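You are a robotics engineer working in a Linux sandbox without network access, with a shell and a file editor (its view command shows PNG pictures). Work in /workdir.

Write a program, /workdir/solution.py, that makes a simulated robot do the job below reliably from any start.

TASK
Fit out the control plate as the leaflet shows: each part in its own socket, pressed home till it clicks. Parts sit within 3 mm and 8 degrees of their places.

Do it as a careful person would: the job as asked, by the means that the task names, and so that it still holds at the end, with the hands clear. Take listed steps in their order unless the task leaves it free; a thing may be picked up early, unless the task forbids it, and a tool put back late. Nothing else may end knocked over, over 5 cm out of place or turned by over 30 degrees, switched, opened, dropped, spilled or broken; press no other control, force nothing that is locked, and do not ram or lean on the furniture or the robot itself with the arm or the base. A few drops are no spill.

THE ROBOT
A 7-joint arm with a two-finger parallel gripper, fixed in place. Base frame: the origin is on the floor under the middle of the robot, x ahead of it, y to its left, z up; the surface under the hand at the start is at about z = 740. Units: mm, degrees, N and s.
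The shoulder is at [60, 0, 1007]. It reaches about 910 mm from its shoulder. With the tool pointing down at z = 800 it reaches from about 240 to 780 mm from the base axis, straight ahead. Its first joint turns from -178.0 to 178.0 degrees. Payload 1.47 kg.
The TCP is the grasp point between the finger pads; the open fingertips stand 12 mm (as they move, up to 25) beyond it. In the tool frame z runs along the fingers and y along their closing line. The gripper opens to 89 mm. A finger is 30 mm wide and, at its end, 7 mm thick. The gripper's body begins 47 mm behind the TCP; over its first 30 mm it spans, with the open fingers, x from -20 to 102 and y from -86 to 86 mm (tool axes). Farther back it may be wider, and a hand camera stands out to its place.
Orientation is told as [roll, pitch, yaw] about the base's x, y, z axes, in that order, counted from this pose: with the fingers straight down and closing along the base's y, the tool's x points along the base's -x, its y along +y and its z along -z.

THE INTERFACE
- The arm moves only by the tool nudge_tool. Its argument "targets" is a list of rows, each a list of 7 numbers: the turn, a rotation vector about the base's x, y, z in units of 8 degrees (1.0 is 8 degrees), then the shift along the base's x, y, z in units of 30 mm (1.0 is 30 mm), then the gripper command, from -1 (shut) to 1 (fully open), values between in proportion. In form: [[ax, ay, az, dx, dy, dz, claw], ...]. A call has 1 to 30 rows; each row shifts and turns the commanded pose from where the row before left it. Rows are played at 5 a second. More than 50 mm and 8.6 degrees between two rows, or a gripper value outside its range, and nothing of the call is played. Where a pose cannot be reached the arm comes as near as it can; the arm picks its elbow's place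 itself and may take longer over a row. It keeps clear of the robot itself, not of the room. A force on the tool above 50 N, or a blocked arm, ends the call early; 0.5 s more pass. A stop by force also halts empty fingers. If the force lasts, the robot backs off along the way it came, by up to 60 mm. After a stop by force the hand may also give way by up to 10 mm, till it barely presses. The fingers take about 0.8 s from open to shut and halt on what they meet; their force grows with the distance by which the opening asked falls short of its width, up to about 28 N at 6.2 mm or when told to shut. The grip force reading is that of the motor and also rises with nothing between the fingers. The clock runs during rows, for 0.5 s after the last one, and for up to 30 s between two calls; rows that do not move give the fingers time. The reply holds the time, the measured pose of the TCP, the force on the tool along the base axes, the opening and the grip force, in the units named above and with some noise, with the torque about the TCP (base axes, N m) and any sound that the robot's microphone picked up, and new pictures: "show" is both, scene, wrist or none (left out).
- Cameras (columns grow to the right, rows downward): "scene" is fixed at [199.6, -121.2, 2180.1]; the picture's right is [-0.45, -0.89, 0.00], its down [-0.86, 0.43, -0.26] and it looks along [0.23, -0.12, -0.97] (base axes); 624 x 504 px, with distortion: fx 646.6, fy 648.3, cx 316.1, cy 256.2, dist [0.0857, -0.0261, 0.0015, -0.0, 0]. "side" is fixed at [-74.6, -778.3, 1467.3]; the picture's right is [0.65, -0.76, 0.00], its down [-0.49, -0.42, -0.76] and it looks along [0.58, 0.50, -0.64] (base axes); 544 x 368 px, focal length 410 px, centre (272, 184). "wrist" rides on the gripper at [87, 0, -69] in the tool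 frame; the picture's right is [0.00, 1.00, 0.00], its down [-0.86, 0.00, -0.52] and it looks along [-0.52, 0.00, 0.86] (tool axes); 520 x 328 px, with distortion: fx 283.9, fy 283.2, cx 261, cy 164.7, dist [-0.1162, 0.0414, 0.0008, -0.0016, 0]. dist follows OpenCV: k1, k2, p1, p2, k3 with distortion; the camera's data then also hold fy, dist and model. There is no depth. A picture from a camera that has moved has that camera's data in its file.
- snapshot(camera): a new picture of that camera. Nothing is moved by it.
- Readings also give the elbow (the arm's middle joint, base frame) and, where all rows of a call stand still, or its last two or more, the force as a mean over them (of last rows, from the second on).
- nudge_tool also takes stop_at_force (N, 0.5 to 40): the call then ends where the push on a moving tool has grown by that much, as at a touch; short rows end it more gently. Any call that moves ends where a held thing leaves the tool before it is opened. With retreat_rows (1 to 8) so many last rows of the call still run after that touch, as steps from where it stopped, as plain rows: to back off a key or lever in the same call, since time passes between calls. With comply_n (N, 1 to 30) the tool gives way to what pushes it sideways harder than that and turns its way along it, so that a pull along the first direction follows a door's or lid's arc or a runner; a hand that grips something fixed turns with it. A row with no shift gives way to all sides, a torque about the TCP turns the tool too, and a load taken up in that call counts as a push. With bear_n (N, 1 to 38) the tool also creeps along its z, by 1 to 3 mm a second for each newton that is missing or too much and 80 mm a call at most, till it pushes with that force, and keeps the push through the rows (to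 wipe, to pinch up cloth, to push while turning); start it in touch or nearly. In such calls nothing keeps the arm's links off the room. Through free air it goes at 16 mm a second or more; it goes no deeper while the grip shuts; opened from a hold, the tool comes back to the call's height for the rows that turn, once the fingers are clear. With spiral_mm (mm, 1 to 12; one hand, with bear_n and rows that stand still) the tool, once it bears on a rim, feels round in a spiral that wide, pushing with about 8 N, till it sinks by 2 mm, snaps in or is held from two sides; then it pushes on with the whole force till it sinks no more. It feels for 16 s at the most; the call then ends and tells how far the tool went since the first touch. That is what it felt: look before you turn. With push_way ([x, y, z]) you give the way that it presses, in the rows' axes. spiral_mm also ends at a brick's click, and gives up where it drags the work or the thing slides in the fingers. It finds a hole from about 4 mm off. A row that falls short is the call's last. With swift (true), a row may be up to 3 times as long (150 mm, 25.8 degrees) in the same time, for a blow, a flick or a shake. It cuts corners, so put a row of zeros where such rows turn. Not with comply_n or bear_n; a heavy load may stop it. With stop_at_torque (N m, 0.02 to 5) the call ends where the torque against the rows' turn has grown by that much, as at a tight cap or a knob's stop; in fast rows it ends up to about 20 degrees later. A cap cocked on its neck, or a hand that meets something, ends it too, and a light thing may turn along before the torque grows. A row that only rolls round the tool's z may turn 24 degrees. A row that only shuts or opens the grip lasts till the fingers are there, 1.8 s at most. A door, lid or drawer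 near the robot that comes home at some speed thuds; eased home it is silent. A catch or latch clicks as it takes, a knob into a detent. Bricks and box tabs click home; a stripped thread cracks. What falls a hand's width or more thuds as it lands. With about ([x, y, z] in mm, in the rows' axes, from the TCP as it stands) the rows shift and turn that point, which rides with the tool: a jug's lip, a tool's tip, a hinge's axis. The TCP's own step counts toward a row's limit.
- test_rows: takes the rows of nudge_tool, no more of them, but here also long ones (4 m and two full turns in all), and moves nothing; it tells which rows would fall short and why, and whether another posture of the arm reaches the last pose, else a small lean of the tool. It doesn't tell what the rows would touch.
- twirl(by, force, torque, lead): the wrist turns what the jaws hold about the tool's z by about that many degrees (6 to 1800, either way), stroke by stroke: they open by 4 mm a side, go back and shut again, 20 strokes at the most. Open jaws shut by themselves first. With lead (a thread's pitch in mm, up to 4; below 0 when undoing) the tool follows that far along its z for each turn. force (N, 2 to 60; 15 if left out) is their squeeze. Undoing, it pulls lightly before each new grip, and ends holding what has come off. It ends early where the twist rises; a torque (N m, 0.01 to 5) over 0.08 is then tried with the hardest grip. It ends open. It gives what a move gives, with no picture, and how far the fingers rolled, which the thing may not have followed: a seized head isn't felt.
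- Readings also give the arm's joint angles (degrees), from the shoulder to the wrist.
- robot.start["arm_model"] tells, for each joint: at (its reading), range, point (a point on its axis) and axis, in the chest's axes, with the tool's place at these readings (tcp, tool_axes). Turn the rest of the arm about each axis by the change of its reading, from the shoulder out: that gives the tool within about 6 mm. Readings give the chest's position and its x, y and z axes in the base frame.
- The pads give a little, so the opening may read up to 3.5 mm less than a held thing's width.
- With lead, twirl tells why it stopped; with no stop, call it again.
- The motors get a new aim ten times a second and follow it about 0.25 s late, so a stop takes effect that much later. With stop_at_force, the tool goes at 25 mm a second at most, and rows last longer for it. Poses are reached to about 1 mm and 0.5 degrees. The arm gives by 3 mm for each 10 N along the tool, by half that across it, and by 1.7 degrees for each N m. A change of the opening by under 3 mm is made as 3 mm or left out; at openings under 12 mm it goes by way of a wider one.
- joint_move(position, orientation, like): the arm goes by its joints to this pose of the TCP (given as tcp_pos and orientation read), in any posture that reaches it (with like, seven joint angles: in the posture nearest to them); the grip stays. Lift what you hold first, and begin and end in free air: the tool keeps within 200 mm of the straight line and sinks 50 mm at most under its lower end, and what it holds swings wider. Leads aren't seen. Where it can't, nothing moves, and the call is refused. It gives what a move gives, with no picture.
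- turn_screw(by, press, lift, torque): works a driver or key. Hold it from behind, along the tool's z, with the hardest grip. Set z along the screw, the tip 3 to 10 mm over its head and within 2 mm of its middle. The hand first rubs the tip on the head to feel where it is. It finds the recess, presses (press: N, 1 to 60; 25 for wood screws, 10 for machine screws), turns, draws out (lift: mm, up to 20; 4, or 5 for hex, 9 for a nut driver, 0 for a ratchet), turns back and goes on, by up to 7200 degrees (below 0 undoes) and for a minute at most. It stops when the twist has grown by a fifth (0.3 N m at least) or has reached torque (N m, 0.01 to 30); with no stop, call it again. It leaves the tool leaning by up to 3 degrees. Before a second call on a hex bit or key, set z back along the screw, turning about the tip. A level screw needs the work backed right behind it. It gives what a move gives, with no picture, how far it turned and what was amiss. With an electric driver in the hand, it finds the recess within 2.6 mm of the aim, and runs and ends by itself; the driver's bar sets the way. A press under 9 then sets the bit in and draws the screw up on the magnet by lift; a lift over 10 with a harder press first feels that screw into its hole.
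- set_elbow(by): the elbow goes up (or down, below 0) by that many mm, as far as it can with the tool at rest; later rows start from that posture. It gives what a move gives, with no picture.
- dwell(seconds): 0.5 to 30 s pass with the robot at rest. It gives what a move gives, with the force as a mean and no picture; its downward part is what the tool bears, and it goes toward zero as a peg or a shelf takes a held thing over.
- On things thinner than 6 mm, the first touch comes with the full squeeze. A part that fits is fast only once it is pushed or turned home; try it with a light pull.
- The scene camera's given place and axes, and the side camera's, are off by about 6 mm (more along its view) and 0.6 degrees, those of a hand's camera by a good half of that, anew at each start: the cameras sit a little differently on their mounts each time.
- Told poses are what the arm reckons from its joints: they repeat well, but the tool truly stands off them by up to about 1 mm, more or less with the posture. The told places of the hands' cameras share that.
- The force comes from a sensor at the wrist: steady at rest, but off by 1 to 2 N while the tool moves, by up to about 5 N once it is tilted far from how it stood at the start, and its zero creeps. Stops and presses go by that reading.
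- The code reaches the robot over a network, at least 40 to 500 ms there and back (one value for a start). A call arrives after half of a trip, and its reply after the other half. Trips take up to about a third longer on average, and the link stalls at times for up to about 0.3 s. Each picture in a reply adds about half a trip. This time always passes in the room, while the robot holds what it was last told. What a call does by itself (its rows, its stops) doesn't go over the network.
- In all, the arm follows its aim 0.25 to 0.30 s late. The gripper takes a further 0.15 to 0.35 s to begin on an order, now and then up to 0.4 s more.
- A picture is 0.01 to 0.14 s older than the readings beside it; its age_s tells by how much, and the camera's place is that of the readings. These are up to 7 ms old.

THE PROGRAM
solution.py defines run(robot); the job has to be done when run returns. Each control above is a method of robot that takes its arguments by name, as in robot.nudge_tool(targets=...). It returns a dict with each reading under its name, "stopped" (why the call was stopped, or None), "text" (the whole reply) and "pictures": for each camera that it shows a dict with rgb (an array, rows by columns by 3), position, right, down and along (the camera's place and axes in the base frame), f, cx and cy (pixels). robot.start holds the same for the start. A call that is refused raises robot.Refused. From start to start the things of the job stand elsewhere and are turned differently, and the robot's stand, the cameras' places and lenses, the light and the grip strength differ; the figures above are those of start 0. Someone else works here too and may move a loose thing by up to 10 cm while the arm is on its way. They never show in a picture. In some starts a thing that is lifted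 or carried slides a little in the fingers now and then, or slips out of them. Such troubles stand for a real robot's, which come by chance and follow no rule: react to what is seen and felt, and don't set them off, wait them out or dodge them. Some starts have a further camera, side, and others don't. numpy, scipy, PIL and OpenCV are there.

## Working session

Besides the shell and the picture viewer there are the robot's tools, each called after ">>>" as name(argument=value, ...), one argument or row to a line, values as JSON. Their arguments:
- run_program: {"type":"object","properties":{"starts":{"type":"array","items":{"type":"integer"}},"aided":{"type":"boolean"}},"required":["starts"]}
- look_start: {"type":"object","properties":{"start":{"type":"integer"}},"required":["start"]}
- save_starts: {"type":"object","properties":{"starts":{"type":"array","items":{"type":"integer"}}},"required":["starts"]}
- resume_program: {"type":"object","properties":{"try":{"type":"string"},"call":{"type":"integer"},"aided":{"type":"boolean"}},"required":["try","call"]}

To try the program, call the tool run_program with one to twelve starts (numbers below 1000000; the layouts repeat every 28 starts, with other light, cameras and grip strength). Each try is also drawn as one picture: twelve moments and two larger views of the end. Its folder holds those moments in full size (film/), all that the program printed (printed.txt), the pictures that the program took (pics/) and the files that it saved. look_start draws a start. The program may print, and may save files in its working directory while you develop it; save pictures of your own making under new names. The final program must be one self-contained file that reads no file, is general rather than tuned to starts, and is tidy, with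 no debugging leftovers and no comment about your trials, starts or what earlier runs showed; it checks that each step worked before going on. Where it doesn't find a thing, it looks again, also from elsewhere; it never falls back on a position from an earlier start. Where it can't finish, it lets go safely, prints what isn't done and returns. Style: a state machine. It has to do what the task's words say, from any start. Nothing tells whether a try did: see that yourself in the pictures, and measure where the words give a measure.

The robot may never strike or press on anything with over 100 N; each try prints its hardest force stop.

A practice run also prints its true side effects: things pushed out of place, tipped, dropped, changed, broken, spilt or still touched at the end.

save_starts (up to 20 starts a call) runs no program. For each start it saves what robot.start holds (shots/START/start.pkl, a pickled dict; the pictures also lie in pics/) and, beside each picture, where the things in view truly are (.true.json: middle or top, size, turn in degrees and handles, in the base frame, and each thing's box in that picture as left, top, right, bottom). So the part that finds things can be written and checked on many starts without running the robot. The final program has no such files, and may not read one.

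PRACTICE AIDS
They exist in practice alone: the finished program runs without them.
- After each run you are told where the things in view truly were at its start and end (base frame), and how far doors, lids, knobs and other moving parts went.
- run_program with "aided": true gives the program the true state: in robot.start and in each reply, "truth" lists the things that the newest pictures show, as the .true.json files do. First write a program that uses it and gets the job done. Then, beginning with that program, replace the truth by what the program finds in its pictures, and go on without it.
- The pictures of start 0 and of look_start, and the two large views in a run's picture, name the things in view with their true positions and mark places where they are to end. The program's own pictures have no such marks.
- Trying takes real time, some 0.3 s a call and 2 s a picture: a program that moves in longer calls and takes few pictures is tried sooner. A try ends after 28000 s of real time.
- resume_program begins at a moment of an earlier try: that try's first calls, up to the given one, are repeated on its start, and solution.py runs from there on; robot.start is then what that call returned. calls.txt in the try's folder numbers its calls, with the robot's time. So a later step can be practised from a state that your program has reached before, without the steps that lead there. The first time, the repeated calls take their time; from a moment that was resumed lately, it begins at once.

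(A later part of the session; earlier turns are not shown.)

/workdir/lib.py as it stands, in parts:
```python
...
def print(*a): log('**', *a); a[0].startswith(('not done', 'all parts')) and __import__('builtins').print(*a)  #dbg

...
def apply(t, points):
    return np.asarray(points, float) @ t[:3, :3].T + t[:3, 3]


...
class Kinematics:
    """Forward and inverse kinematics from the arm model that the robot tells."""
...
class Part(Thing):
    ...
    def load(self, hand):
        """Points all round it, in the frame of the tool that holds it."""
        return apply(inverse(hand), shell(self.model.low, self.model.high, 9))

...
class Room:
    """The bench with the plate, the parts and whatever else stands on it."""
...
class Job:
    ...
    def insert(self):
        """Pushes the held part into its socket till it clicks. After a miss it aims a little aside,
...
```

>>> run_program(
  starts=[200,201,202,203,204,205,206,207,208,209,210,211],
  aided=false,
)

```text
start 200: the program ran to its end; ended at 1461 s after 833 calls; force stops 0; side effects: none; picture: runs/026_start200/film.png
truly, at the start (base frame, mm): control plate middle [590.0, -140.0, 762.0], turned -90.0 degrees; control box middle [409.0, -62.0, 767.0], turned 90.0 degrees; orange relay middle [372.0, -214.0, 751.0], turned 55.0 degrees; blue relay middle [732.0, -283.0, 751.0], turned 66.0 degrees; yellow relay middle [406.0, -592.0, 751.0], turned 80.0 degrees; flame card middle [464.0, 164.0, 770.0], turned -115.0 degrees; green terminal plug middle [726.0, 149.0, 748.0], turned -165.0 degrees; brown terminal plug middle [741.0, 30.0, 748.0], turned 71.0 degrees; white terminal plug middle [648.0, 290.0, 748.0], turned 103.0 degrees; ceramic fuse middle [404.0,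 -346.0, 747.0], turned 95.0 degrees; ceramic fuse middle [722.0, -196.0, 747.0], turned 54.0 degrees; fuse cover middle [724.0, -439.0, 753.0], turned 137.0 degrees; red lamp lens middle [437.0, -415.0, 749.0], turned -30.0 degrees; green lamp lens middle [403.0, 24.0, 749.0], turned 14.0 degrees; timer knob middle [719.0, -131.0, 749.0], turned 127.0 degrees; plug block middle [478.0, 194.0, 746.0], turned -115.0 degrees
truly, at the end (base frame, mm): control plate middle [590.0, -140.0, 762.0], turned -90.0 degrees; control box middle [636.0, -82.0, 780.0], turned -90.0 degrees; orange relay middle [636.0, -178.0, 777.0], turned -90.0 degrees; blue relay middle [636.0, -219.0, 777.0], turned -90.0 degrees; yellow relay middle [636.0, -260.0, 777.0], turned -90.0 degrees; flame card middle [637.0, -139.0, 779.0], turned -90.0 degrees; green terminal plug middle [540.0, -32.0, 767.0], turned -90.0 degrees; brown terminal plug middle [540.0, -82.0, 767.0], turned -90.0 degrees; white terminal plug middle [540.0, -121.0, 767.0], turned -90.0 degrees; ceramic fuse middle [530.0, -180.0, 769.0], turned 90.0 degrees; ceramic fuse middle [555.0, -179.0, 769.0], turned -90.0 degrees; fuse cover middle [542.0, -179.0, 769.0], turned 90.0 degrees; red lamp lens middle [562.0, -234.0, 768.0], turned -62.0 degrees; green lamp lens middle [524.0, -234.0, 768.0], turned -85.0 degrees; timer knob middle [543.0, -265.0, 769.0], turned -89.0 degrees; plug block middle [478.0, 194.0, 746.0], turned -115.0 degrees
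control box: fitted
flame card: fitted
orange relay: fitted
blue relay: slipped out of the fingers
blue relay: not where it was
blue relay: fitted
yellow relay: fitted
green plug: fitted
brown plug: fitted
white plug: slipped out of the fingers
white plug: fitted
fuse 1: fitted
fuse 2: fitted
fuse cover: fitted
red lens: fitted
green lens: fitted
timer knob: fitted
all parts are fitted

start 201: the program ran to its end; ended at 1067 s after 661 calls; force stops 0; side effects: none; picture: runs/026_start201/film.png
truly, at the start (base frame, mm): control plate middle [536.0, 206.0, 762.0], turned -91.0 degrees; control box middle [334.0, 293.0, 767.0], turned -84.0 degrees; orange relay middle [380.0, -122.0, 751.0], turned 121.0 degrees; blue relay middle [482.0, -99.0, 751.0], turned -175.0 degrees; yellow relay middle [527.0, -228.0, 751.0], turned 27.0 degrees; flame card middle [477.0, 514.0, 770.0], turned -93.0 degrees; green terminal plug middle [672.0, 305.0, 748.0], turned 149.0 degrees; brown terminal plug middle [591.0, 579.0, 748.0], turned 11.0 degrees; white terminal plug middle [541.0, 403.0, 748.0], turned -155.0 degrees; ceramic fuse middle [331.0, 172.0, 747.0], turned -20.0 degrees; ceramic fuse middle [655.0, 38.0, 747.0], turned -75.0 degrees; fuse cover middle [426.0, -28.0, 753.0], turned 103.0 degrees; red lamp lens middle [761.0, -119.0, 749.0], turned 33.0 degrees; green lamp lens middle [336.0, 424.0, 749.0], turned 151.0 degrees; timer knob middle [669.0, 230.0, 749.0], turned -134.0 degrees; fuse cradle middle [560.0, 5.0, 744.0], turned -90.0 degrees
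truly, at the end (base frame, mm): control plate middle [536.0, 206.0, 762.0], turned -91.0 degrees; control box middle [584.0, 263.0, 780.0], turned -91.0 degrees; orange relay middle [581.0, 167.0, 777.0], turned -91.0 degrees; blue relay middle [580.0, 126.0, 777.0], turned -91.0 degrees; yellow relay middle [579.0, 85.0, 777.0], turned -91.0 degrees; flame card middle [583.0, 206.0, 779.0], turned -91.0 degrees; green terminal plug middle [489.0, 316.0, 767.0], turned -91.0 degrees; brown terminal plug middle [488.0, 266.0, 767.0], turned -91.0 degrees; white terminal plug middle [487.0, 228.0, 767.0], turned -91.0 degrees; ceramic fuse middle [475.0, 170.0, 769.0], turned 89.0 degrees; ceramic fuse middle [500.0, 168.0, 769.0], turned 89.0 degrees; fuse cover middle [487.0, 169.0, 769.0], turned -91.0 degrees; red lamp lens middle [506.0, 113.0, 768.0], turned 68.0 degrees; green lamp lens middle [468.0, 114.0, 768.0], turned -166.0 degrees; timer knob middle [486.0, 83.0, 769.0], turned -88.0 degrees; fuse cradle middle [560.0, 5.0, 744.0], turned -90.0 degrees
control box: fitted
flame card: fitted
orange relay: fitted
blue relay: fitted
yellow relay: fitted
green plug: fitted
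brown plug: fitted
white plug: fitted
fuse 1: fitted
fuse 2: fitted
fuse cover: fitted
red lens: fitted
green lens: fitted
timer knob: slid in the fingers
timer knob: fitted
all parts are fitted

start 202: the program ran to its end; ended at 1335 s after 733 calls; force stops 0; side effects: none; picture: runs/026_start202/film.png
truly, at the start (base frame, mm): control plate middle [613.0, 181.0, 762.0], turned 96.0 degrees; control box middle [395.0, 211.0, 767.0], turned -129.0 degrees; orange relay middle [434.0, 38.0, 751.0], turned 23.0 degrees; blue relay middle [480.0, -110.0, 751.0], turned 68.0 degrees; yellow relay middle [429.0, 127.0, 751.0], turned 77.0 degrees; flame card middle [615.0, 486.0, 770.0], turned -96.0 degrees; green terminal plug middle [628.0, 377.0, 748.0], turned 44.0 degrees; brown terminal plug middle [377.0, 427.0, 748.0], turned 167.0 degrees; white terminal plug middle [539.0, 403.0, 748.0], turned 2.0 degrees; ceramic fuse middle [514.0, -22.0, 747.0], turned 171.0 degrees; ceramic fuse middle [743.0, 44.0, 747.0], turned 99.0 degrees; fuse cover middle [464.0, -281.0, 753.0], turned -146.0 degrees; red lamp lens middle [712.0, -125.0, 749.0], turned -111.0 degrees; green lamp lens middle [751.0, 162.0, 749.0], turned -26.0 degrees; timer knob middle [493.0, 430.0, 749.0], turned 78.0 degrees; fuse cradle middle [610.0, -45.0, 744.0], turned -90.0 degrees
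truly, at the end (base frame, mm): control plate middle [612.0, 182.0, 762.0], turned 96.0 degrees; control box middle [573.0, 119.0, 780.0], turned 96.0 degrees; orange relay middle [562.0, 214.0, 777.0], turned 96.0 degrees; blue relay middle [557.0, 255.0, 777.0], turned 96.0 degrees; yellow relay middle [553.0, 296.0, 777.0], turned 96.0 degrees; flame card middle [567.0, 176.0, 779.0], turned 96.0 degrees; green terminal plug middle [674.0, 80.0, 767.0], turned 96.0 degrees; brown terminal plug middle [668.0, 130.0, 767.0], turned 96.0 degrees; white terminal plug middle [664.0, 168.0, 767.0], turned 96.0 degrees; ceramic fuse middle [643.0, 224.0, 769.0], turned -84.0 degrees; ceramic fuse middle [668.0, 228.0, 769.0], turned -84.0 degrees; fuse cover middle [655.0, 226.0, 769.0], turned -84.0 degrees; red lamp lens middle [629.0, 278.0, 768.0], turned -10.0 degrees; green lamp lens middle [667.0, 282.0, 768.0], turned 14.0 degrees; timer knob middle [645.0, 311.0, 769.0], turned 96.0 degrees; fuse cradle middle [610.0, -45.0, 744.0], turned -90.0 degrees
control box: fitted
flame card: fitted
orange relay: fitted
blue relay: fitted
yellow relay: fitted
green plug: fitted
brown plug: fitted
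white plug: fitted
fuse 1: fitted
fuse 2: fitted
fuse cover: fitted
red lens: fitted
green lens: fitted
timer knob: fitted
all parts are fitted

start 203: the program ran to its end; ended at 1268 s after 730 calls; force stops 0; side effects: none; picture: runs/026_start203/film.png
truly, at the start (base frame, mm): control plate middle [430.0, 76.0, 762.0], turned -175.0 degrees; control box middle [685.0, 200.0, 767.0], turned 169.0 degrees; orange relay middle [723.0, -168.0, 751.0], turned 123.0 degrees; blue relay middle [610.0, -347.0, 751.0], turned -156.0 degrees; yellow relay middle [544.0, -260.0, 751.0], turned 24.0 degrees; flame card middle [566.0, 378.0, 770.0], turned -60.0 degrees; green terminal plug middle [626.0, 314.0, 748.0], turned 125.0 degrees; brown terminal plug middle [757.0, 263.0, 748.0], turned -2.0 degrees; white terminal plug middle [449.0, 262.0, 748.0], turned 55.0 degrees; ceramic fuse middle [428.0, -104.0, 747.0], turned -118.0 degrees; ceramic fuse middle [539.0, -174.0, 747.0], turned -108.0 degrees; fuse cover middle [741.0, -86.0, 753.0], turned 63.0 degrees; red lamp lens middle [515.0, -325.0, 749.0], turned -11.0 degrees; green lamp lens middle [627.0, 56.0, 749.0], turned -63.0 degrees; timer knob middle [753.0, 86.0, 749.0], turned 139.0 degrees; fuse cradle middle [610.0, -145.0, 744.0], turned -90.0 degrees
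truly, at the end (base frame, mm): control plate middle [430.0, 76.0, 762.0], turned -175.0 degrees; control box middle [491.0, 35.0, 781.0], turned -175.0 degrees; orange relay middle [396.0, 27.0, 777.0], turned -175.0 degrees; blue relay middle [355.0, 24.0, 777.0], turned -175.0 degrees; yellow relay middle [314.0, 20.0, 777.0], turned -175.0 degrees; flame card middle [434.0, 31.0, 779.0], turned -175.0 degrees; green terminal plug middle [533.0, 135.0, 767.0], turned -175.0 degrees; brown terminal plug middle [483.0, 131.0, 768.0], turned -175.0 degrees; white terminal plug middle [446.0, 128.0, 767.0], turned -175.0 degrees; ceramic fuse middle [388.0, 108.0, 769.0], turned -175.0 degrees; ceramic fuse middle [386.0, 133.0, 769.0], turned 5.0 degrees; fuse cover middle [387.0, 121.0, 769.0], turned 5.0 degrees; red lamp lens middle [334.0, 96.0, 768.0], turned 41.0 degrees; green lamp lens middle [330.0, 134.0, 768.0], turned -51.0 degrees; timer knob middle [301.0, 112.0, 769.0], turned -175.0 degrees; fuse cradle middle [610.0, -145.0, 744.0], turned -90.0 degrees
control box: slipped out of the fingers
control box: fitted
flame card: fitted
orange relay: has moved
orange relay: fitted
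blue relay: fitted
yellow relay: no room for the hand
yellow relay: fitted
green plug: fitted
brown plug: stayed on the rim of its socket
brown plug: stayed on the rim of its socket
brown plug: fitted
white plug: fitted
fuse 1: fitted
fuse 2: fitted
fuse cover: fitted
red lens: fitted
green lens: fitted
timer knob: fitted
all parts are fitted

start 204: the program ran to its end; ended at 1172 s after 726 calls; force stops 0; side effects: none; picture: runs/026_start204/film.png
truly, at the start (base frame, mm): control plate middle [576.0, -240.0, 762.0], turned -98.0 degrees; control box middle [486.0, -36.0, 767.0], turned -45.0 degrees; orange relay middle [371.0, -562.0, 751.0], turned 134.0 degrees; blue relay middle [277.0, -402.0, 751.0], turned 162.0 degrees; yellow relay middle [402.0, -382.0, 751.0], turned -30.0 degrees; flame card middle [535.0, 42.0, 770.0], turned -90.0 degrees; green terminal plug middle [475.0, 177.0, 748.0], turned -30.0 degrees; brown terminal plug middle [612.0, -34.0, 748.0], turned 88.0 degrees; white terminal plug middle [438.0, -112.0, 748.0], turned 139.0 degrees; ceramic fuse middle [438.0, -479.0, 747.0], turned -121.0 degrees; ceramic fuse middle [706.0, -454.0, 747.0], turned 125.0 degrees; fuse cover middle [565.0, -687.0, 753.0], turned 52.0 degrees; red lamp lens middle [375.0, -233.0, 749.0], turned -176.0 degrees; green lamp lens middle [757.0, -12.0, 749.0], turned 163.0 degrees; timer knob middle [305.0, -55.0, 749.0], turned -170.0 degrees
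truly, at the end (base frame, mm): control plate middle [576.0, -239.0, 762.0], turned -98.0 degrees; control box middle [629.0, -188.0, 781.0], turned -98.0 degrees; orange relay middle [616.0, -283.0, 777.0], turned -98.0 degrees; blue relay middle [610.0, -324.0, 777.0], turned -98.0 degrees; yellow relay middle [604.0, -365.0, 777.0], turned -98.0 degrees; flame card middle [622.0, -245.0, 779.0], turned -98.0 degrees; green terminal plug middle [541.0, -125.0, 767.0], turned -98.0 degrees; brown terminal plug middle [534.0, -175.0, 767.0], turned -98.0 degrees; white terminal plug middle [529.0, -213.0, 767.0], turned -98.0 degrees; ceramic fuse middle [535.0, -274.0, 770.0], turned -98.0 degrees; ceramic fuse middle [510.0, -270.0, 769.0], turned 82.0 degrees; fuse cover middle [523.0, -271.0, 769.0], turned 82.0 degrees; red lamp lens middle [535.0, -328.0, 768.0], turned 115.0 degrees; green lamp lens middle [497.0, -323.0, 768.0], turned 73.0 degrees; timer knob middle [512.0, -356.0, 769.0], turned -96.0 degrees; plug block middle [535.0, 75.0, 746.0], turned -90.0 degrees
control box: fitted
flame card: fitted
orange relay: fitted
blue relay: fitted
yellow relay: fitted
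green plug: fitted
brown plug: fitted
white plug: fitted
fuse 1: fitted
fuse 2: fitted
fuse cover: fitted
red lens: fitted
green lens: fitted
timer knob: fitted
all parts are fitted

start 205: the program ran to its end; ended at 1315 s after 787 calls; force stops 0; side effects: none; picture: runs/026_start205/film.png
truly, at the start (base frame, mm): control plate middle [440.0, -249.0, 762.0], turned -149.0 degrees; control box middle [628.0, -35.0, 767.0], turned -67.0 degrees; orange relay middle [379.0, -605.0, 751.0], turned 56.0 degrees; blue relay middle [652.0, -364.0, 751.0], turned 16.0 degrees; yellow relay middle [722.0, -215.0, 751.0], turned 101.0 degrees; flame card middle [544.0, 59.0, 770.0], turned -103.0 degrees; green terminal plug middle [689.0, 150.0, 748.0], turned -145.0 degrees; brown terminal plug middle [723.0, -47.0, 748.0], turned 155.0 degrees; white terminal plug middle [469.0, 142.0, 748.0], turned -37.0 degrees; ceramic fuse middle [737.0, -272.0, 747.0], turned 25.0 degrees; ceramic fuse middle [646.0, -294.0, 747.0], turned 145.0 degrees; fuse cover middle [525.0, -488.0, 753.0], turned -92.0 degrees; red lamp lens middle [368.0, -432.0, 749.0], turned -116.0 degrees; green lamp lens middle [650.0, -227.0, 749.0], turned -130.0 degrees; timer knob middle [653.0, -125.0, 749.0], turned -63.0 degrees; plug block middle [552.0, 91.0, 746.0], turned -103.0 degrees
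truly, at the end (base frame, mm): control plate middle [440.0, -249.0, 762.0], turned -149.0 degrees; control box middle [514.0, -258.0, 780.0], turned -149.0 degrees; orange relay middle [432.0, -308.0, 777.0], turned -149.0 degrees; blue relay middle [397.0, -329.0, 777.0], turned -149.0 degrees; yellow relay middle [362.0, -350.0, 777.0], turned -149.0 degrees; flame card middle [465.0, -288.0, 779.0], turned -149.0 degrees; green terminal plug middle [507.0, -150.0, 767.0], turned -149.0 degrees; brown terminal plug middle [464.0, -176.0, 767.0], turned -149.0 degrees; white terminal plug middle [432.0, -195.0, 767.0], turned -149.0 degrees; ceramic fuse middle [389.0, -238.0, 769.0], turned 31.0 degrees; ceramic fuse middle [376.0, -217.0, 769.0], turned -149.0 degrees; fuse cover middle [382.0, -228.0, 769.0], turned 31.0 degrees; red lamp lens middle [345.0, -274.0, 768.0], turned -24.0 degrees; green lamp lens middle [326.0, -241.0, 768.0], turned -82.0 degrees; timer knob middle [309.0, -274.0, 769.0], turned -149.0 degrees; plug block middle [552.0, 91.0, 746.0], turned -103.0 degrees
control box: has moved
control box: fitted
flame card: fitted
orange relay: fitted
blue relay: fitted
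yellow relay: fitted
green plug: fitted
brown plug: slipped out of the fingers
brown plug: slipped out of the fingers
brown plug: fitted
white plug: fitted
fuse 1: fitted
fuse 2: fitted
fuse cover: fitted
red lens: fitted
green lens: fitted
timer knob: fitted
all parts are fitted

start 206: the program ran to its end; ended at 1181 s after 714 calls; force stops 0; side effects: none; picture: runs/026_start206/film.png
truly, at the start (base frame, mm): control plate middle [540.0, -190.0, 762.0], turned -90.0 degrees; control box middle [661.0, 21.0, 767.0], turned -7.0 degrees; orange relay middle [682.0, -133.0, 751.0], turned 100.0 degrees; blue relay middle [399.0, -342.0, 751.0], turned -145.0 degrees; yellow relay middle [474.0, -420.0, 751.0], turned 45.0 degrees; flame card middle [535.0, 92.0, 770.0], turned -90.0 degrees; green terminal plug middle [311.0, -112.0, 748.0], turned -113.0 degrees; brown terminal plug middle [725.0, 103.0, 748.0], turned -61.0 degrees; white terminal plug middle [450.0, 33.0, 748.0], turned -22.0 degrees; ceramic fuse middle [368.0, -182.0, 747.0], turned -132.0 degrees; ceramic fuse middle [464.0, -487.0, 747.0], turned -45.0 degrees; fuse cover middle [355.0, -552.0, 753.0], turned -97.0 degrees; red lamp lens middle [690.0, -252.0, 749.0], turned 148.0 degrees; green lamp lens middle [421.0, -110.0, 749.0], turned -125.0 degrees; timer knob middle [390.0, 109.0, 749.0], turned 105.0 degrees; fuse cradle middle [560.0, -395.0, 744.0], turned -90.0 degrees
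truly, at the end (base frame, mm): control plate middle [540.0, -190.0, 762.0], turned -90.0 degrees; control box middle [586.0, -132.0, 781.0], turned -90.0 degrees; orange relay middle [586.0, -228.0, 777.0], turned -90.0 degrees; blue relay middle [586.0, -269.0, 777.0], turned -90.0 degrees; yellow relay middle [585.0, -310.0, 777.0], turned -90.0 degrees; flame card middle [586.0, -189.0, 779.0], turned -90.0 degrees; green terminal plug middle [490.0, -82.0, 767.0], turned -90.0 degrees; brown terminal plug middle [490.0, -132.0, 767.0], turned -90.0 degrees; white terminal plug middle [490.0, -170.0, 767.0], turned -90.0 degrees; ceramic fuse middle [504.0, -229.0, 769.0], turned 90.0 degrees; ceramic fuse middle [479.0, -229.0, 769.0], turned -90.0 degrees; fuse cover middle [492.0, -229.0, 769.0], turned -90.0 degrees; red lamp lens middle [512.0, -284.0, 768.0], turned 88.0 degrees; green lamp lens middle [474.0, -284.0, 768.0], turned 164.0 degrees; timer knob middle [493.0, -315.0, 769.0], turned -90.0 degrees; plug block middle [535.0, 125.0, 746.0], turned -90.0 degrees
control box: fitted
flame card: fitted
orange relay: has moved
orange relay: fitted
blue relay: slid in the fingers
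blue relay: fitted
yellow relay: fitted
green plug: fitted
brown plug: fitted
white plug: slipped out of the fingers
white plug: fitted
fuse 1: stayed on the rim of its socket
fuse 1: fitted
fuse 2: fitted
fuse cover: fitted
red lens: fitted
green lens: fitted
timer knob: fitted
all parts are fitted

start 207: the program ran to its end; ended at 1559 s after 992 calls; force stops 0; side effects: none; picture: runs/026_start207/film.png
truly, at the start (base frame, mm): control plate middle [425.0, -174.0, 762.0], turned 169.0 degrees; control box middle [316.0, 153.0, 767.0], turned 40.0 degrees; orange relay middle [692.0, -421.0, 751.0], turned 113.0 degrees; blue relay middle [657.0, -354.0, 751.0], turned -95.0 degrees; yellow relay middle [469.0, -342.0, 751.0], turned 141.0 degrees; flame card middle [560.0, 143.0, 770.0], turned -71.0 degrees; green terminal plug middle [637.0, -142.0, 748.0], turned -102.0 degrees; brown terminal plug middle [360.0, -3.0, 748.0], turned 132.0 degrees; white terminal plug middle [663.0, 52.0, 748.0], turned 4.0 degrees; ceramic fuse middle [309.0, -327.0, 747.0], turned -146.0 degrees; ceramic fuse middle [464.0, -444.0, 747.0], turned 172.0 degrees; fuse cover middle [550.0, -522.0, 753.0], turned -132.0 degrees; red lamp lens middle [644.0, -468.0, 749.0], turned 14.0 degrees; green lamp lens middle [582.0, -31.0, 749.0], turned -161.0 degrees; timer knob middle [723.0, -203.0, 749.0], turned -47.0 degrees; fuse cradle middle [560.0, -395.0, 744.0], turned -90.0 degrees
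truly, at the end (base frame, mm): control plate middle [425.0, -174.0, 762.0], turned 169.0 degrees; control box middle [473.0, -230.0, 781.0], turned 169.0 degrees; orange relay middle [379.0, -212.0, 777.0], turned 169.0 degrees; blue relay middle [339.0, -204.0, 777.0], turned 169.0 degrees; yellow relay middle [298.0, -197.0, 777.0], turned 169.0 degrees; flame card middle [417.0, -220.0, 779.0], turned 169.0 degrees; green terminal plug middle [541.0, -145.0, 767.0], turned 170.0 degrees; brown terminal plug middle [492.0, -136.0, 767.0], turned 169.0 degrees; white terminal plug middle [454.0, -129.0, 767.0], turned 169.0 degrees; ceramic fuse middle [398.0, -107.0, 769.0], turned 169.0 degrees; ceramic fuse middle [393.0, -132.0, 769.0], turned 169.0 degrees; fuse cover middle [395.0, -119.0, 769.0], turned -11.0 degrees; red lamp lens middle [338.0, -129.0, 768.0], turned 24.0 degrees; green lamp lens middle [345.0, -91.0, 768.0], turned -179.0 degrees; timer knob middle [311.0, -104.0, 769.0], turned 173.0 degrees; plug block middle [549.0, 175.0, 746.0], turned -71.0 degrees
control box: slipped out of the fingers
control box: no room for the hand
control box: slipped out of the fingers
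control box: fitted
flame card: slipped out of the fingers
flame card: fitted
orange relay: fitted
blue relay: fitted
yellow relay: fitted
green plug: fitted
brown plug: stayed on the rim of its socket
brown plug: fitted
white plug: fitted
fuse 1: stayed on the rim of its socket
fuse 1: fitted
fuse 2: slipped out of the fingers
fuse 2: stayed on the rim of its socket
fuse 2: fitted
fuse cover: no room for the hand
fuse cover: fitted
red lens: fitted
green lens: fitted
timer knob: fitted
all parts are fitted

start 208: the program ran to its end; ended at 1187 s after 752 calls; force stops 0; side effects: none; picture: runs/026_start208/film.png
truly, at the start (base frame, mm): control plate middle [445.0, -216.0, 762.0], turned 90.0 degrees; control box middle [652.0, -71.0, 767.0], turned 176.0 degrees; orange relay middle [655.0, -485.0, 751.0], turned -13.0 degrees; blue relay middle [589.0, -317.0, 751.0], turned 88.0 degrees; yellow relay middle [430.0, -527.0, 751.0], turned -94.0 degrees; flame card middle [498.0, 70.0, 770.0], turned -70.0 degrees; green terminal plug middle [638.0, 154.0, 748.0], turned 77.0 degrees; brown terminal plug middle [562.0, -4.0, 748.0], turned 113.0 degrees; white terminal plug middle [725.0, -18.0, 748.0], turned 69.0 degrees; ceramic fuse middle [519.0, -534.0, 747.0], turned -158.0 degrees; ceramic fuse middle [651.0, -150.0, 747.0], turned -17.0 degrees; fuse cover middle [639.0, -593.0, 753.0], turned 47.0 degrees; red lamp lens middle [329.0, -396.0, 749.0], turned -102.0 degrees; green lamp lens middle [569.0, -246.0, 749.0], turned -43.0 degrees; timer knob middle [577.0, -105.0, 749.0], turned 52.0 degrees; fuse cradle middle [560.0, -445.0, 744.0], turned -90.0 degrees
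truly, at the end (base frame, mm): control plate middle [445.0, -216.0, 762.0], turned 90.0 degrees; control box middle [400.0, -274.0, 781.0], turned 90.0 degrees; orange relay middle [399.0, -178.0, 777.0], turned 90.0 degrees; blue relay middle [399.0, -137.0, 777.0], turned 90.0 degrees; yellow relay middle [399.0, -96.0, 777.0], turned 90.0 degrees; flame card middle [400.0, -217.0, 779.0], turned 90.0 degrees; green terminal plug middle [496.0, -324.0, 767.0], turned 91.0 degrees; brown terminal plug middle [496.0, -274.0, 767.0], turned 90.0 degrees; white terminal plug middle [495.0, -236.0, 767.0], turned 90.0 degrees; ceramic fuse middle [481.0, -176.0, 769.0], turned 90.0 degrees; ceramic fuse middle [506.0, -177.0, 770.0], turned -90.0 degrees; fuse cover middle [493.0, -176.0, 769.0], turned 90.0 degrees; red lamp lens middle [473.0, -121.0, 768.0], turned -127.0 degrees; green lamp lens middle [511.0, -121.0, 768.0], turned -98.0 degrees; timer knob middle [491.0, -90.0, 769.0], turned 90.0 degrees; plug block middle [486.0, 101.0, 746.0], turned -70.0 degrees
control box: fitted
flame card: fitted
orange relay: fitted
blue relay: fitted
yellow relay: slipped out of the fingers
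yellow relay: fitted
green plug: fitted
brown plug: fitted
white plug: fitted
fuse 1: stayed on the rim of its socket
fuse 1: stayed on the rim of its socket
fuse 1: stayed on the rim of its socket
fuse 1: fitted
fuse 2: fitted
fuse cover: fitted
red lens: fitted
green lens: fitted
timer knob: fitted
all parts are fitted

start 209: the program ran to its end; ended at 1323 s after 817 calls; force stops 0; side effects: none; picture: runs/026_start209/film.png
truly, at the start (base frame, mm): control plate middle [560.0, -29.0, 762.0], turned -92.0 degrees; control box middle [727.0, 210.0, 767.0], turned -46.0 degrees; orange relay middle [496.0, -278.0, 751.0], turned -48.0 degrees; blue relay middle [713.0, -163.0, 751.0], turned -112.0 degrees; yellow relay middle [685.0, -303.0, 751.0], turned -172.0 degrees; flame card middle [585.0, 242.0, 770.0], turned -90.0 degrees; green terminal plug middle [612.0, 188.0, 748.0], turned 158.0 degrees; brown terminal plug middle [415.0, 157.0, 748.0], turned 32.0 degrees; white terminal plug middle [383.0, 261.0, 748.0], turned -83.0 degrees; ceramic fuse middle [480.0, -341.0, 747.0], turned 151.0 degrees; ceramic fuse middle [403.0, -131.0, 747.0], turned 41.0 degrees; fuse cover middle [565.0, -383.0, 753.0], turned -48.0 degrees; red lamp lens middle [413.0, -429.0, 749.0], turned 100.0 degrees; green lamp lens middle [632.0, 413.0, 749.0], turned 152.0 degrees; timer knob middle [713.0, 307.0, 749.0], turned 74.0 degrees; plug block middle [585.0, 275.0, 746.0], turned -90.0 degrees
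truly, at the end (base frame, mm): control plate middle [560.0, -29.0, 762.0], turned -92.0 degrees; control box middle [608.0, 28.0, 781.0], turned -92.0 degrees; orange relay middle [605.0, -68.0, 777.0], turned -92.0 degrees; blue relay middle [604.0, -109.0, 777.0], turned -92.0 degrees; yellow relay middle [602.0, -150.0, 777.0], turned -92.0 degrees; flame card middle [607.0, -29.0, 779.0], turned -92.0 degrees; green terminal plug middle [514.0, 81.0, 767.0], turned -92.0 degrees; brown terminal plug middle [512.0, 31.0, 767.0], turned -92.0 degrees; white terminal plug middle [511.0, -7.0, 767.0], turned -91.0 degrees; ceramic fuse middle [523.0, -67.0, 769.0], turned 88.0 degrees; ceramic fuse middle [498.0, -66.0, 769.0], turned -92.0 degrees; fuse cover middle [511.0, -66.0, 769.0], turned -92.0 degrees; red lamp lens middle [529.0, -122.0, 768.0], turned 65.0 degrees; green lamp lens middle [491.0, -121.0, 768.0], turned 16.0 degrees; timer knob middle [509.0, -152.0, 769.0], turned -92.0 degrees; fuse cradle middle [610.0, -245.0, 744.0], turned -90.0 degrees
control box: fitted
flame card: fitted
orange relay: no room for the hand
orange relay: fitted
blue relay: fitted
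yellow relay: fitted
green plug: has moved
green plug: slipped out of the fingers
green plug: fitted
brown plug: fitted
white plug: slipped out of the fingers
white plug: fitted
fuse 1: fitted
fuse 2: stayed on the rim of its socket
fuse 2: stayed on the rim of its socket
fuse 2: fitted
fuse cover: fitted
red lens: fitted
green lens: fitted
timer knob: fitted
all parts are fitted

start 210: the program ran to its end; ended at 1438 s after 729 calls; force stops 0; side effects: none; picture: runs/026_start210/film.png
truly, at the start (base frame, mm): control plate middle [530.0, 7.0, 762.0], turned -90.0 degrees; control box middle [675.0, 204.0, 767.0], turned 173.0 degrees; orange relay middle [372.0, -35.0, 751.0], turned 147.0 degrees; blue relay middle [626.0, -320.0, 751.0], turned -160.0 degrees; yellow relay middle [678.0, 9.0, 751.0], turned -88.0 degrees; flame card middle [535.0, 275.0, 770.0], turned -83.0 degrees; green terminal plug middle [398.0, 414.0, 748.0], turned -23.0 degrees; brown terminal plug middle [588.0, 193.0, 748.0], turned 158.0 degrees; white terminal plug middle [489.0, 426.0, 748.0], turned -174.0 degrees; ceramic fuse middle [672.0, -214.0, 747.0], turned -157.0 degrees; ceramic fuse middle [451.0, -440.0, 747.0], turned -102.0 degrees; fuse cover middle [339.0, -174.0, 753.0], turned -87.0 degrees; red lamp lens middle [705.0, -154.0, 749.0], turned 164.0 degrees; green lamp lens middle [742.0, 335.0, 749.0], turned -139.0 degrees; timer knob middle [697.0, 97.0, 749.0], turned -119.0 degrees
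truly, at the end (base frame, mm): control plate middle [530.0, 7.0, 762.0], turned -90.0 degrees; control box middle [577.0, 65.0, 781.0], turned -90.0 degrees; orange relay middle [576.0, -31.0, 777.0], turned -90.0 degrees; blue relay middle [576.0, -72.0, 777.0], turned -90.0 degrees; yellow relay middle [576.0, -113.0, 777.0], turned -90.0 degrees; flame card middle [577.0, 8.0, 779.0], turned -90.0 degrees; green terminal plug middle [481.0, 115.0, 767.0], turned -90.0 degrees; brown terminal plug middle [481.0, 66.0, 767.0], turned -90.0 degrees; white terminal plug middle [481.0, 27.0, 767.0], turned -90.0 degrees; ceramic fuse middle [470.0, -31.0, 769.0], turned 90.0 degrees; ceramic fuse middle [495.0, -32.0, 769.0], turned -90.0 degrees; fuse cover middle [482.0, -32.0, 769.0], turned -90.0 degrees; red lamp lens middle [502.0, -87.0, 768.0], turned 102.0 degrees; green lamp lens middle [464.0, -87.0, 768.0], turned 121.0 degrees; timer knob middle [483.0, -118.0, 769.0], turned -92.0 degrees; fuse cradle middle [560.0, -195.0, 744.0], turned -90.0 degrees
control box: fitted
flame card: fitted
orange relay: fitted
blue relay: fitted
yellow relay: fitted
green plug: fitted
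brown plug: fitted
white plug: fitted
fuse 1: fitted
fuse 2: fitted
fuse cover: fitted
red lens: fitted
green lens: fitted
timer knob: fitted
all parts are fitted

start 211: the program ran to its end; ended at 1333 s after 777 calls; force stops 0; side effects: none; picture: runs/026_start211/film.png
truly, at the start (base frame, mm): control plate middle [590.0, -190.0, 762.0], turned -90.0 degrees; control box middle [489.0, 125.0, 767.0], turned 118.0 degrees; orange relay middle [729.0, -321.0, 751.0], turned 26.0 degrees; blue relay middle [429.0, -343.0, 751.0], turned 152.0 degrees; yellow relay middle [717.0, -214.0, 751.0], turned -107.0 degrees; flame card middle [659.0, 32.0, 770.0], turned -83.0 degrees; green terminal plug middle [616.0, 207.0, 748.0], turned 54.0 degrees; brown terminal plug middle [732.0, 207.0, 748.0], turned -159.0 degrees; white terminal plug middle [476.0, -275.0, 748.0], turned 101.0 degrees; ceramic fuse middle [421.0, -192.0, 747.0], turned -137.0 degrees; ceramic fuse middle [412.0, -637.0, 747.0], turned -62.0 degrees; fuse cover middle [711.0, -526.0, 753.0], turned 25.0 degrees; red lamp lens middle [515.0, -393.0, 749.0], turned 11.0 degrees; green lamp lens middle [539.0, -18.0, 749.0], turned 64.0 degrees; timer knob middle [685.0, 153.0, 749.0], turned -51.0 degrees; plug block middle [655.0, 65.0, 746.0], turned -83.0 degrees
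truly, at the end (base frame, mm): control plate middle [589.0, -190.0, 762.0], turned -90.0 degrees; control box middle [635.0, -132.0, 781.0], turned -90.0 degrees; orange relay middle [635.0, -228.0, 777.0], turned -90.0 degrees; blue relay middle [634.0, -269.0, 777.0], turned -90.0 degrees; yellow relay middle [634.0, -310.0, 777.0], turned -90.0 degrees; flame card middle [635.0, -189.0, 779.0], turned -90.0 degrees; green terminal plug middle [540.0, -82.0, 767.0], turned -90.0 degrees; brown terminal plug middle [539.0, -132.0, 767.0], turned -90.0 degrees; white terminal plug middle [539.0, -170.0, 767.0], turned -91.0 degrees; ceramic fuse middle [553.0, -228.0, 769.0], turned 90.0 degrees; ceramic fuse middle [528.0, -229.0, 769.0], turned -90.0 degrees; fuse cover middle [541.0, -228.0, 769.0], turned 89.0 degrees; red lamp lens middle [560.0, -283.0, 768.0], turned -47.0 degrees; green lamp lens middle [522.0, -283.0, 768.0], turned -96.0 degrees; timer knob middle [541.0, -314.0, 769.0], turned -91.0 degrees; plug block middle [655.0, 65.0, 746.0], turned -83.0 degrees
control box: fitted
flame card: fitted
orange relay: fitted
blue relay: slid in the fingers
blue relay: fitted
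yellow relay: fitted
green plug: fitted
brown plug: fitted
white plug: fitted
fuse 1: fitted
fuse 2: slipped out of the fingers
fuse 2: fitted
fuse cover: fitted
red lens: fitted
green lens: fitted
timer knob: fitted
all parts are fitted
```

```bash
cd /workdir; cp solution.py solution_final_026.py; ls runs/026_start200 runs/026_start200/film | head -40; grep -c "slipped out" runs/026*/printed.txt; head -c 1500 runs/026_start200/calls.txt
```

```text
runs/026_start200:
calls.txt
film
film.png
pics
printed.txt
solution.py

runs/026_start200/film:
00_0s.png
01_49s.png
02_91s.png
03_150s.png
04_233s.png
05_359s.png
06_495s.png
07_684s.png
08_843s.png
09_1041s.png
10_1217s.png
11_1461s.png
runs/026_start200/printed.txt:2
runs/026_start201/printed.txt:0
runs/026_start202/printed.txt:0
runs/026_start203/printed.txt:1
runs/026_start204/printed.txt:0
runs/026_start205/printed.txt:2
runs/026_start206/printed.txt:1
runs/026_start207/printed.txt:4
runs/026_start208/printed.txt:1
runs/026_start209/printed.txt:2
runs/026_start210/printed.txt:0
runs/026_start211/printed.txt:1
1 2.5 s joint_move
2 5.0 s joint_move
3 6.2 s nudge_tool
4 9.1 s joint_move
5 11.1 s nudge_tool
6 13.8 s joint_move
7 15.8 s nudge_tool
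8 17.7 s joint_move
9 18.9 s nudge_tool
10 20.9 s joint_move
11 22.0 s nudge_tool
12 24.5 s joint_move
13 25.6 s nudge_tool
14 37.2 s joint_move
15 38.6 s joint_move
16 39.8 s nudge_tool
17 40.9 s nudge_tool
18 43.9 s joint_move
19 45.1 s nudge_tool
20 46.3 s nudge_tool
21 48.3 s joint_move
22 49.5 s nudge_tool
23 50.7 s nudge_tool
24 53.2 s joint_move
25 55.5 s joint_move
26 56.7 s nudge_tool
27 57.9 s nudge_tool
28 60.9 s joint_move
29 62.0 s nudge_tool
30 63.2 s nudge_tool
31 65.3 s joint_move
32 66.4 s nudge_tool
33 67.6 s nudge_tool
34 76.4 s joint_move
35 78.7 s joint_move
36 79.9 s nudge_tool
37 81.0 s nudge_tool
38 84.6 s joint_move
39 85.8 s nudge_tool
40 87.0 s nudge_tool
41 89.2 s nudge_tool
42 91.3 s nudge_tool
43 92.9 s nudge_tool
44 94.9 s nudge_tool
45 96.5 s nudge_tool
46 98.0 s nudge_tool
47 100.7 s joint_move
48 103.4 s joint_move
49 104.8 s nudge_tool
50 106.0 s nudge_tool
51 108.2 s nudge_tool
52 109.5 s nudge_tool
53 110.9 s nudge_tool
54 112.3 s nudge_tool
55 113.6 s nudge_tool
56 118.2 s nudge_tool
57 119.4 s nudge_tool
58 120.8 s nudge_tool
59 122.1 s nudge_tool
60 124.9 s nudge_tool
61 127.3 s nudge_tool
62 129.1 s nudge_tool
63 130.3 s nudge_tool
64 132.4 s joint_move
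65 134.4 s joint_move
66 135.6 s nudge_tool
67 136.7 s nudge_tool
68 138.8 s joint_move
69 140.0 s nudge_tool
70 141.2 s nudge_tool
71 145.0 s joint_mo
```

View /workdir/runs/026_start207/film.png

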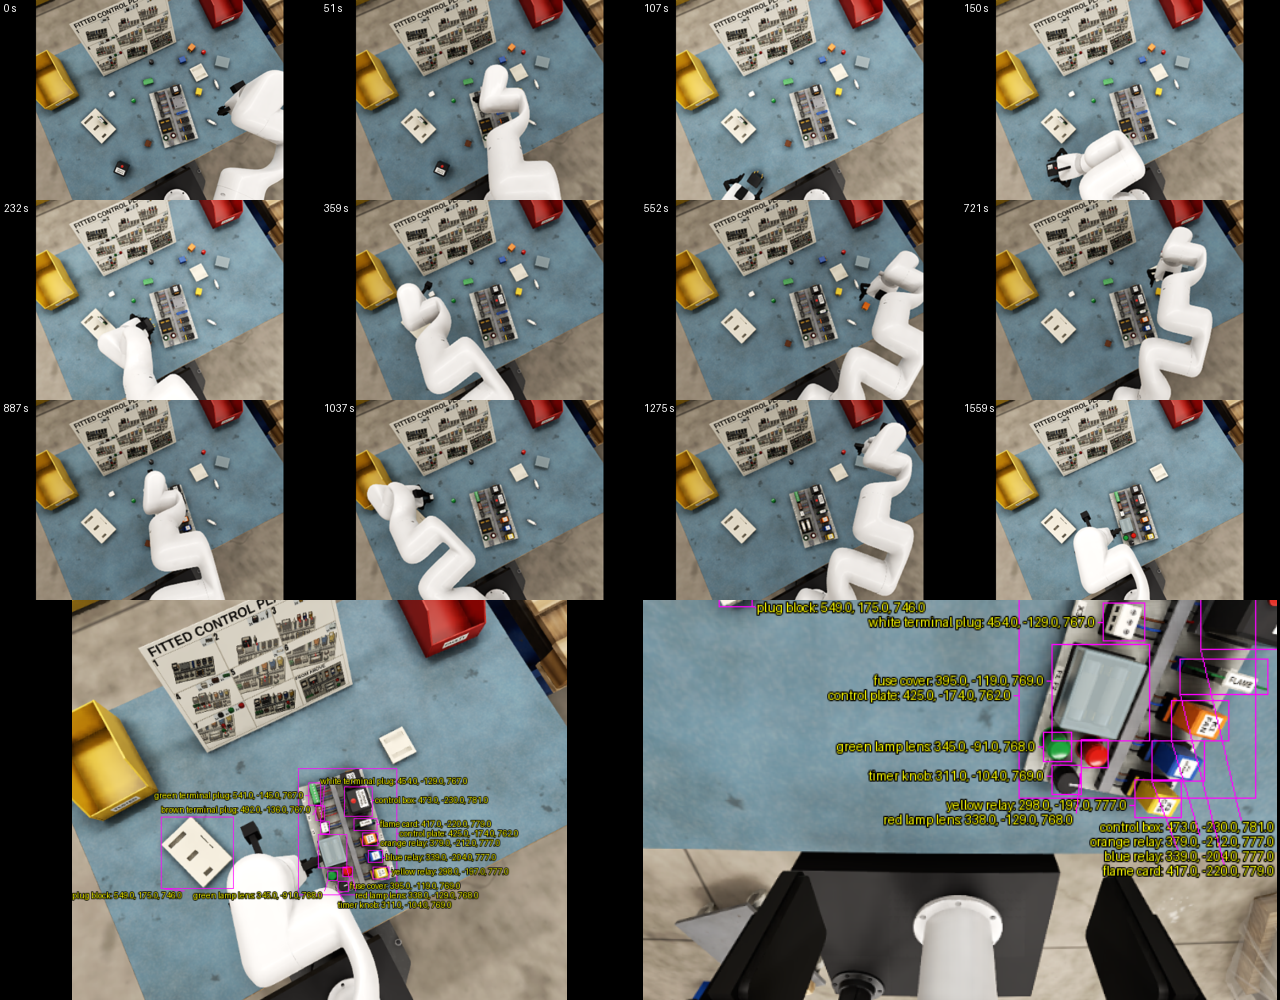

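```bash
cd /workdir; cat > chk026.py <<'E'
import numpy as np, lib
names="box orange blue yellow card green brown white fuse fuse cover red grn knob".split()
D={
200:"590 -140 762 -90;636 -82 780 -90;636 -178 777 -90;636 -219 777 -90;636 -260 777 -90;637 -139 779 -90;540 -32 767 -90;540 -82 767 -90;540 -121 767 -90;530 -180 769 90;555 -179 769 -90;542 -179 769 90;562 -234 768 -62;524 -234 768 -85;543 -265 769 -89",
201:"536 206 762 -91;584 263 780 -91;581 167 777 -91;580 126 777 -91;579 85 777 -91;583 206 779 -91;489 316 767 -91;488 266 767 -91;487 228 767 -91;475 170 769 89;500 168 769 89;487 169 769 -91;506 113 768 68;468 114 768 -166;486 83 769 -88",
202:"612 182 762 96;573 119 780 96;562 214 777 96;557 255 777 96;553 296 777 96;567 176 779 96;674 80 767 96;668 130 767 96;664 168 767 96;643 224 769 -84;668 228 769 -84;655 226 769 -84;629 278 768 -10;667 282 768 14;645 311 769 96",
203:"430 76 762 -175;491 35 781 -175;396 27 777 -175;355 24 777 -175;314 20 777 -175;434 31 779 -175;533 135 767 -175;483 131 768 -175;446 128 767 -175;388 108 769 -175;386 133 769 5;387 121 769 5;334 96 768 41;330 134 768 -51;301 112 769 -175",
204:"576 -239 762 -98;629 -188 781 -98;616 -283 777 -98;610 -324 777 -98;604 -365 777 -98;622 -245 779 -98;541 -125 767 -98;534 -175 767 -98;529 -213 767 -98;535 -274 770 -98;510 -270 769 82;523 -271 769 82;535 -328 768 115;497 -323 768 73;512 -356 769 -96",
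205:"440 -249 762 -149;514 -258 780 -149;432 -308 777 -149;397 -329 777 -149;362 -350 777 -149;465 -288 779 -149;507 -150 767 -149;464 -176 767 -149;432 -195 767 -149;389 -238 769 31;376 -217 769 -149;382 -228 769 31;345 -274 768 -24;326 -241 768 -82;309 -274 769 -149",
206:"540 -190 762 -90;586 -132 781 -90;586 -228 777 -90;586 -269 777 -90;585 -310 777 -90;586 -189 779 -90;490 -82 767 -90;490 -132 767 -90;490 -170 767 -90;504 -229 769 90;479 -229 769 -90;492 -229 769 -90;512 -284 768 88;474 -284 768 164;493 -315 769 -90",
207:"425 -174 762 169;473 -230 781 169;379 -212 777 169;339 -204 777 169;298 -197 777 169;417 -220 779 169;541 -145 767 170;492 -136 767 169;454 -129 767 169;398 -107 769 169;393 -132 769 169;395 -119 769 -11;338 -129 768 24;345 -91 768 -179;311 -104 769 173",
208:"445 -216 762 90;400 -274 781 90;399 -178 777 90;399 -137 777 90;399 -96 777 90;400 -217 779 90;496 -324 767 91;496 -274 767 90;495 -236 767 90;481 -176 769 90;506 -177 770 -90;493 -176 769 90;473 -121 768 -127;511 -121 768 -98;491 -90 769 90",
209:"560 -29 762 -92;608 28 781 -92;605 -68 777 -92;604 -109 777 -92;602 -150 777 -92;607 -29 779 -92;514 81 767 -92;512 31 767 -92;511 -7 767 -91;523 -67 769 88;498 -66 769 -92;511 -66 769 -92;529 -122 768 65;491 -121 768 16;509 -152 769 -92",
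210:"530 7 762 -90;577 65 781 -90;576 -31 777 -90;576 -72 777 -90;576 -113 777 -90;577 8 779 -90;481 115 767 -90;481 66 767 -90;481 27 767 -90;470 -31 769 90;495 -32 769 -90;482 -32 769 -90;502 -87 768 102;464 -87 768 121;483 -118 769 -92",
211:"589 -190 762 -90;635 -132 781 -90;635 -228 777 -90;634 -269 777 -90;634 -310 777 -90;635 -189 779 -90;540 -82 767 -90;539 -132 767 -90;539 -170 767 -91;553 -228 769 90;528 -229 769 -90;541 -228 769 89;560 -283 768 -47;522 -283 768 -96;541 -314 769 -91"}
R=[];A=[]
for s,t in D.items():
    a=np.array([[float(v) for v in r.split()] for r in t.split(';')]); p=a[0]; c,sn=np.cos(np.radians(p[3])),np.sin(np.radians(p[3]))
    d=a[1:,:3]-p[:3]; r=np.column_stack([c*d[:,0]+sn*d[:,1],-sn*d[:,0]+c*d[:,1],d[:,2]])
    if r[8,1]>r[9,1]: r[[8,9]]=r[[9,8]]
    per=np.array([360]*8+[180]*3+[1e-9]*2+[360]); A.append(abs((a[1:,3]-p[3]+per/2)%per-per/2)); R.append(r)
R=np.array(R);A=np.array(A);m=np.median(R,0)
for k,n in enumerate(names): print(n,m[k].round(1),'max off %.1f mm, %.0f deg'%(np.linalg.norm(R[:,k]-m[k],axis=1).max(),A[:,k].max()))
E
python3 chk026.py; python3 - <<'E'
import sys; sys.path.insert(0,'/workdir')
import lib, pickle, glob, numpy as np
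st=pickle.load(open(sorted(glob.glob('/workdir/shots/*/start.pkl'))[0],'rb'))
room=lib.Room(lib.Kinematics(st))
for p in room.parts: print(p.name, lib.apply(p.seat,p.model.middle).round(1))
E
```

```text
box [-58.  46.  19.] max off 1.4 mm, 0 deg
orange [38. 46. 15.] max off 1.0 mm, 0 deg
blue [79. 46. 15.] max off 1.3 mm, 0 deg
yellow [120.  46.  15.] max off 1.2 mm, 0 deg
card [-1.  46.3 17. ] max off 1.5 mm, 0 deg
green [-108.  -50.    5.] max off 1.6 mm, 1 deg
brown [-58.  -50.1   5. ] max off 1.5 mm, 0 deg
white [-20. -50.   5.] max off 1.3 mm, 1 deg
fuse [ 39.  -60.6   7. ] max off 2.0 mm, 0 deg
fuse [ 39.  -35.6   7. ] max off 1.7 mm, 0 deg
cover [ 39. -48.   7.] max off 1.2 mm, 1 deg
red [ 94. -28.   6.] max off 1.4 mm, 0 deg
grn [ 94. -66.   6.] max off 1.4 mm, 0 deg
knob [125. -47.   7.] max off 1.4 mm, 4 deg
control box [-58.  46.  41.]
flame card [-1.  46.  38.5]
orange relay [38.  46.  36.6]
blue relay [79.  46.  36.6]
yellow relay [120.   46.   36.6]
green plug [-108.   -50.    26.8]
brown plug [-58.  -50.   26.8]
white plug [-20.  -50.   26.8]
fuse 1 [ 39.  -35.5  29.2]
fuse 2 [ 39.  -60.5  29.2]
fuse cover [ 39.  -48.   27.2]
red lens [ 94.  -28.   26.4]
green lens [ 94.  -66.   26.4]
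timer knob [125.  -47.   28.9]
```

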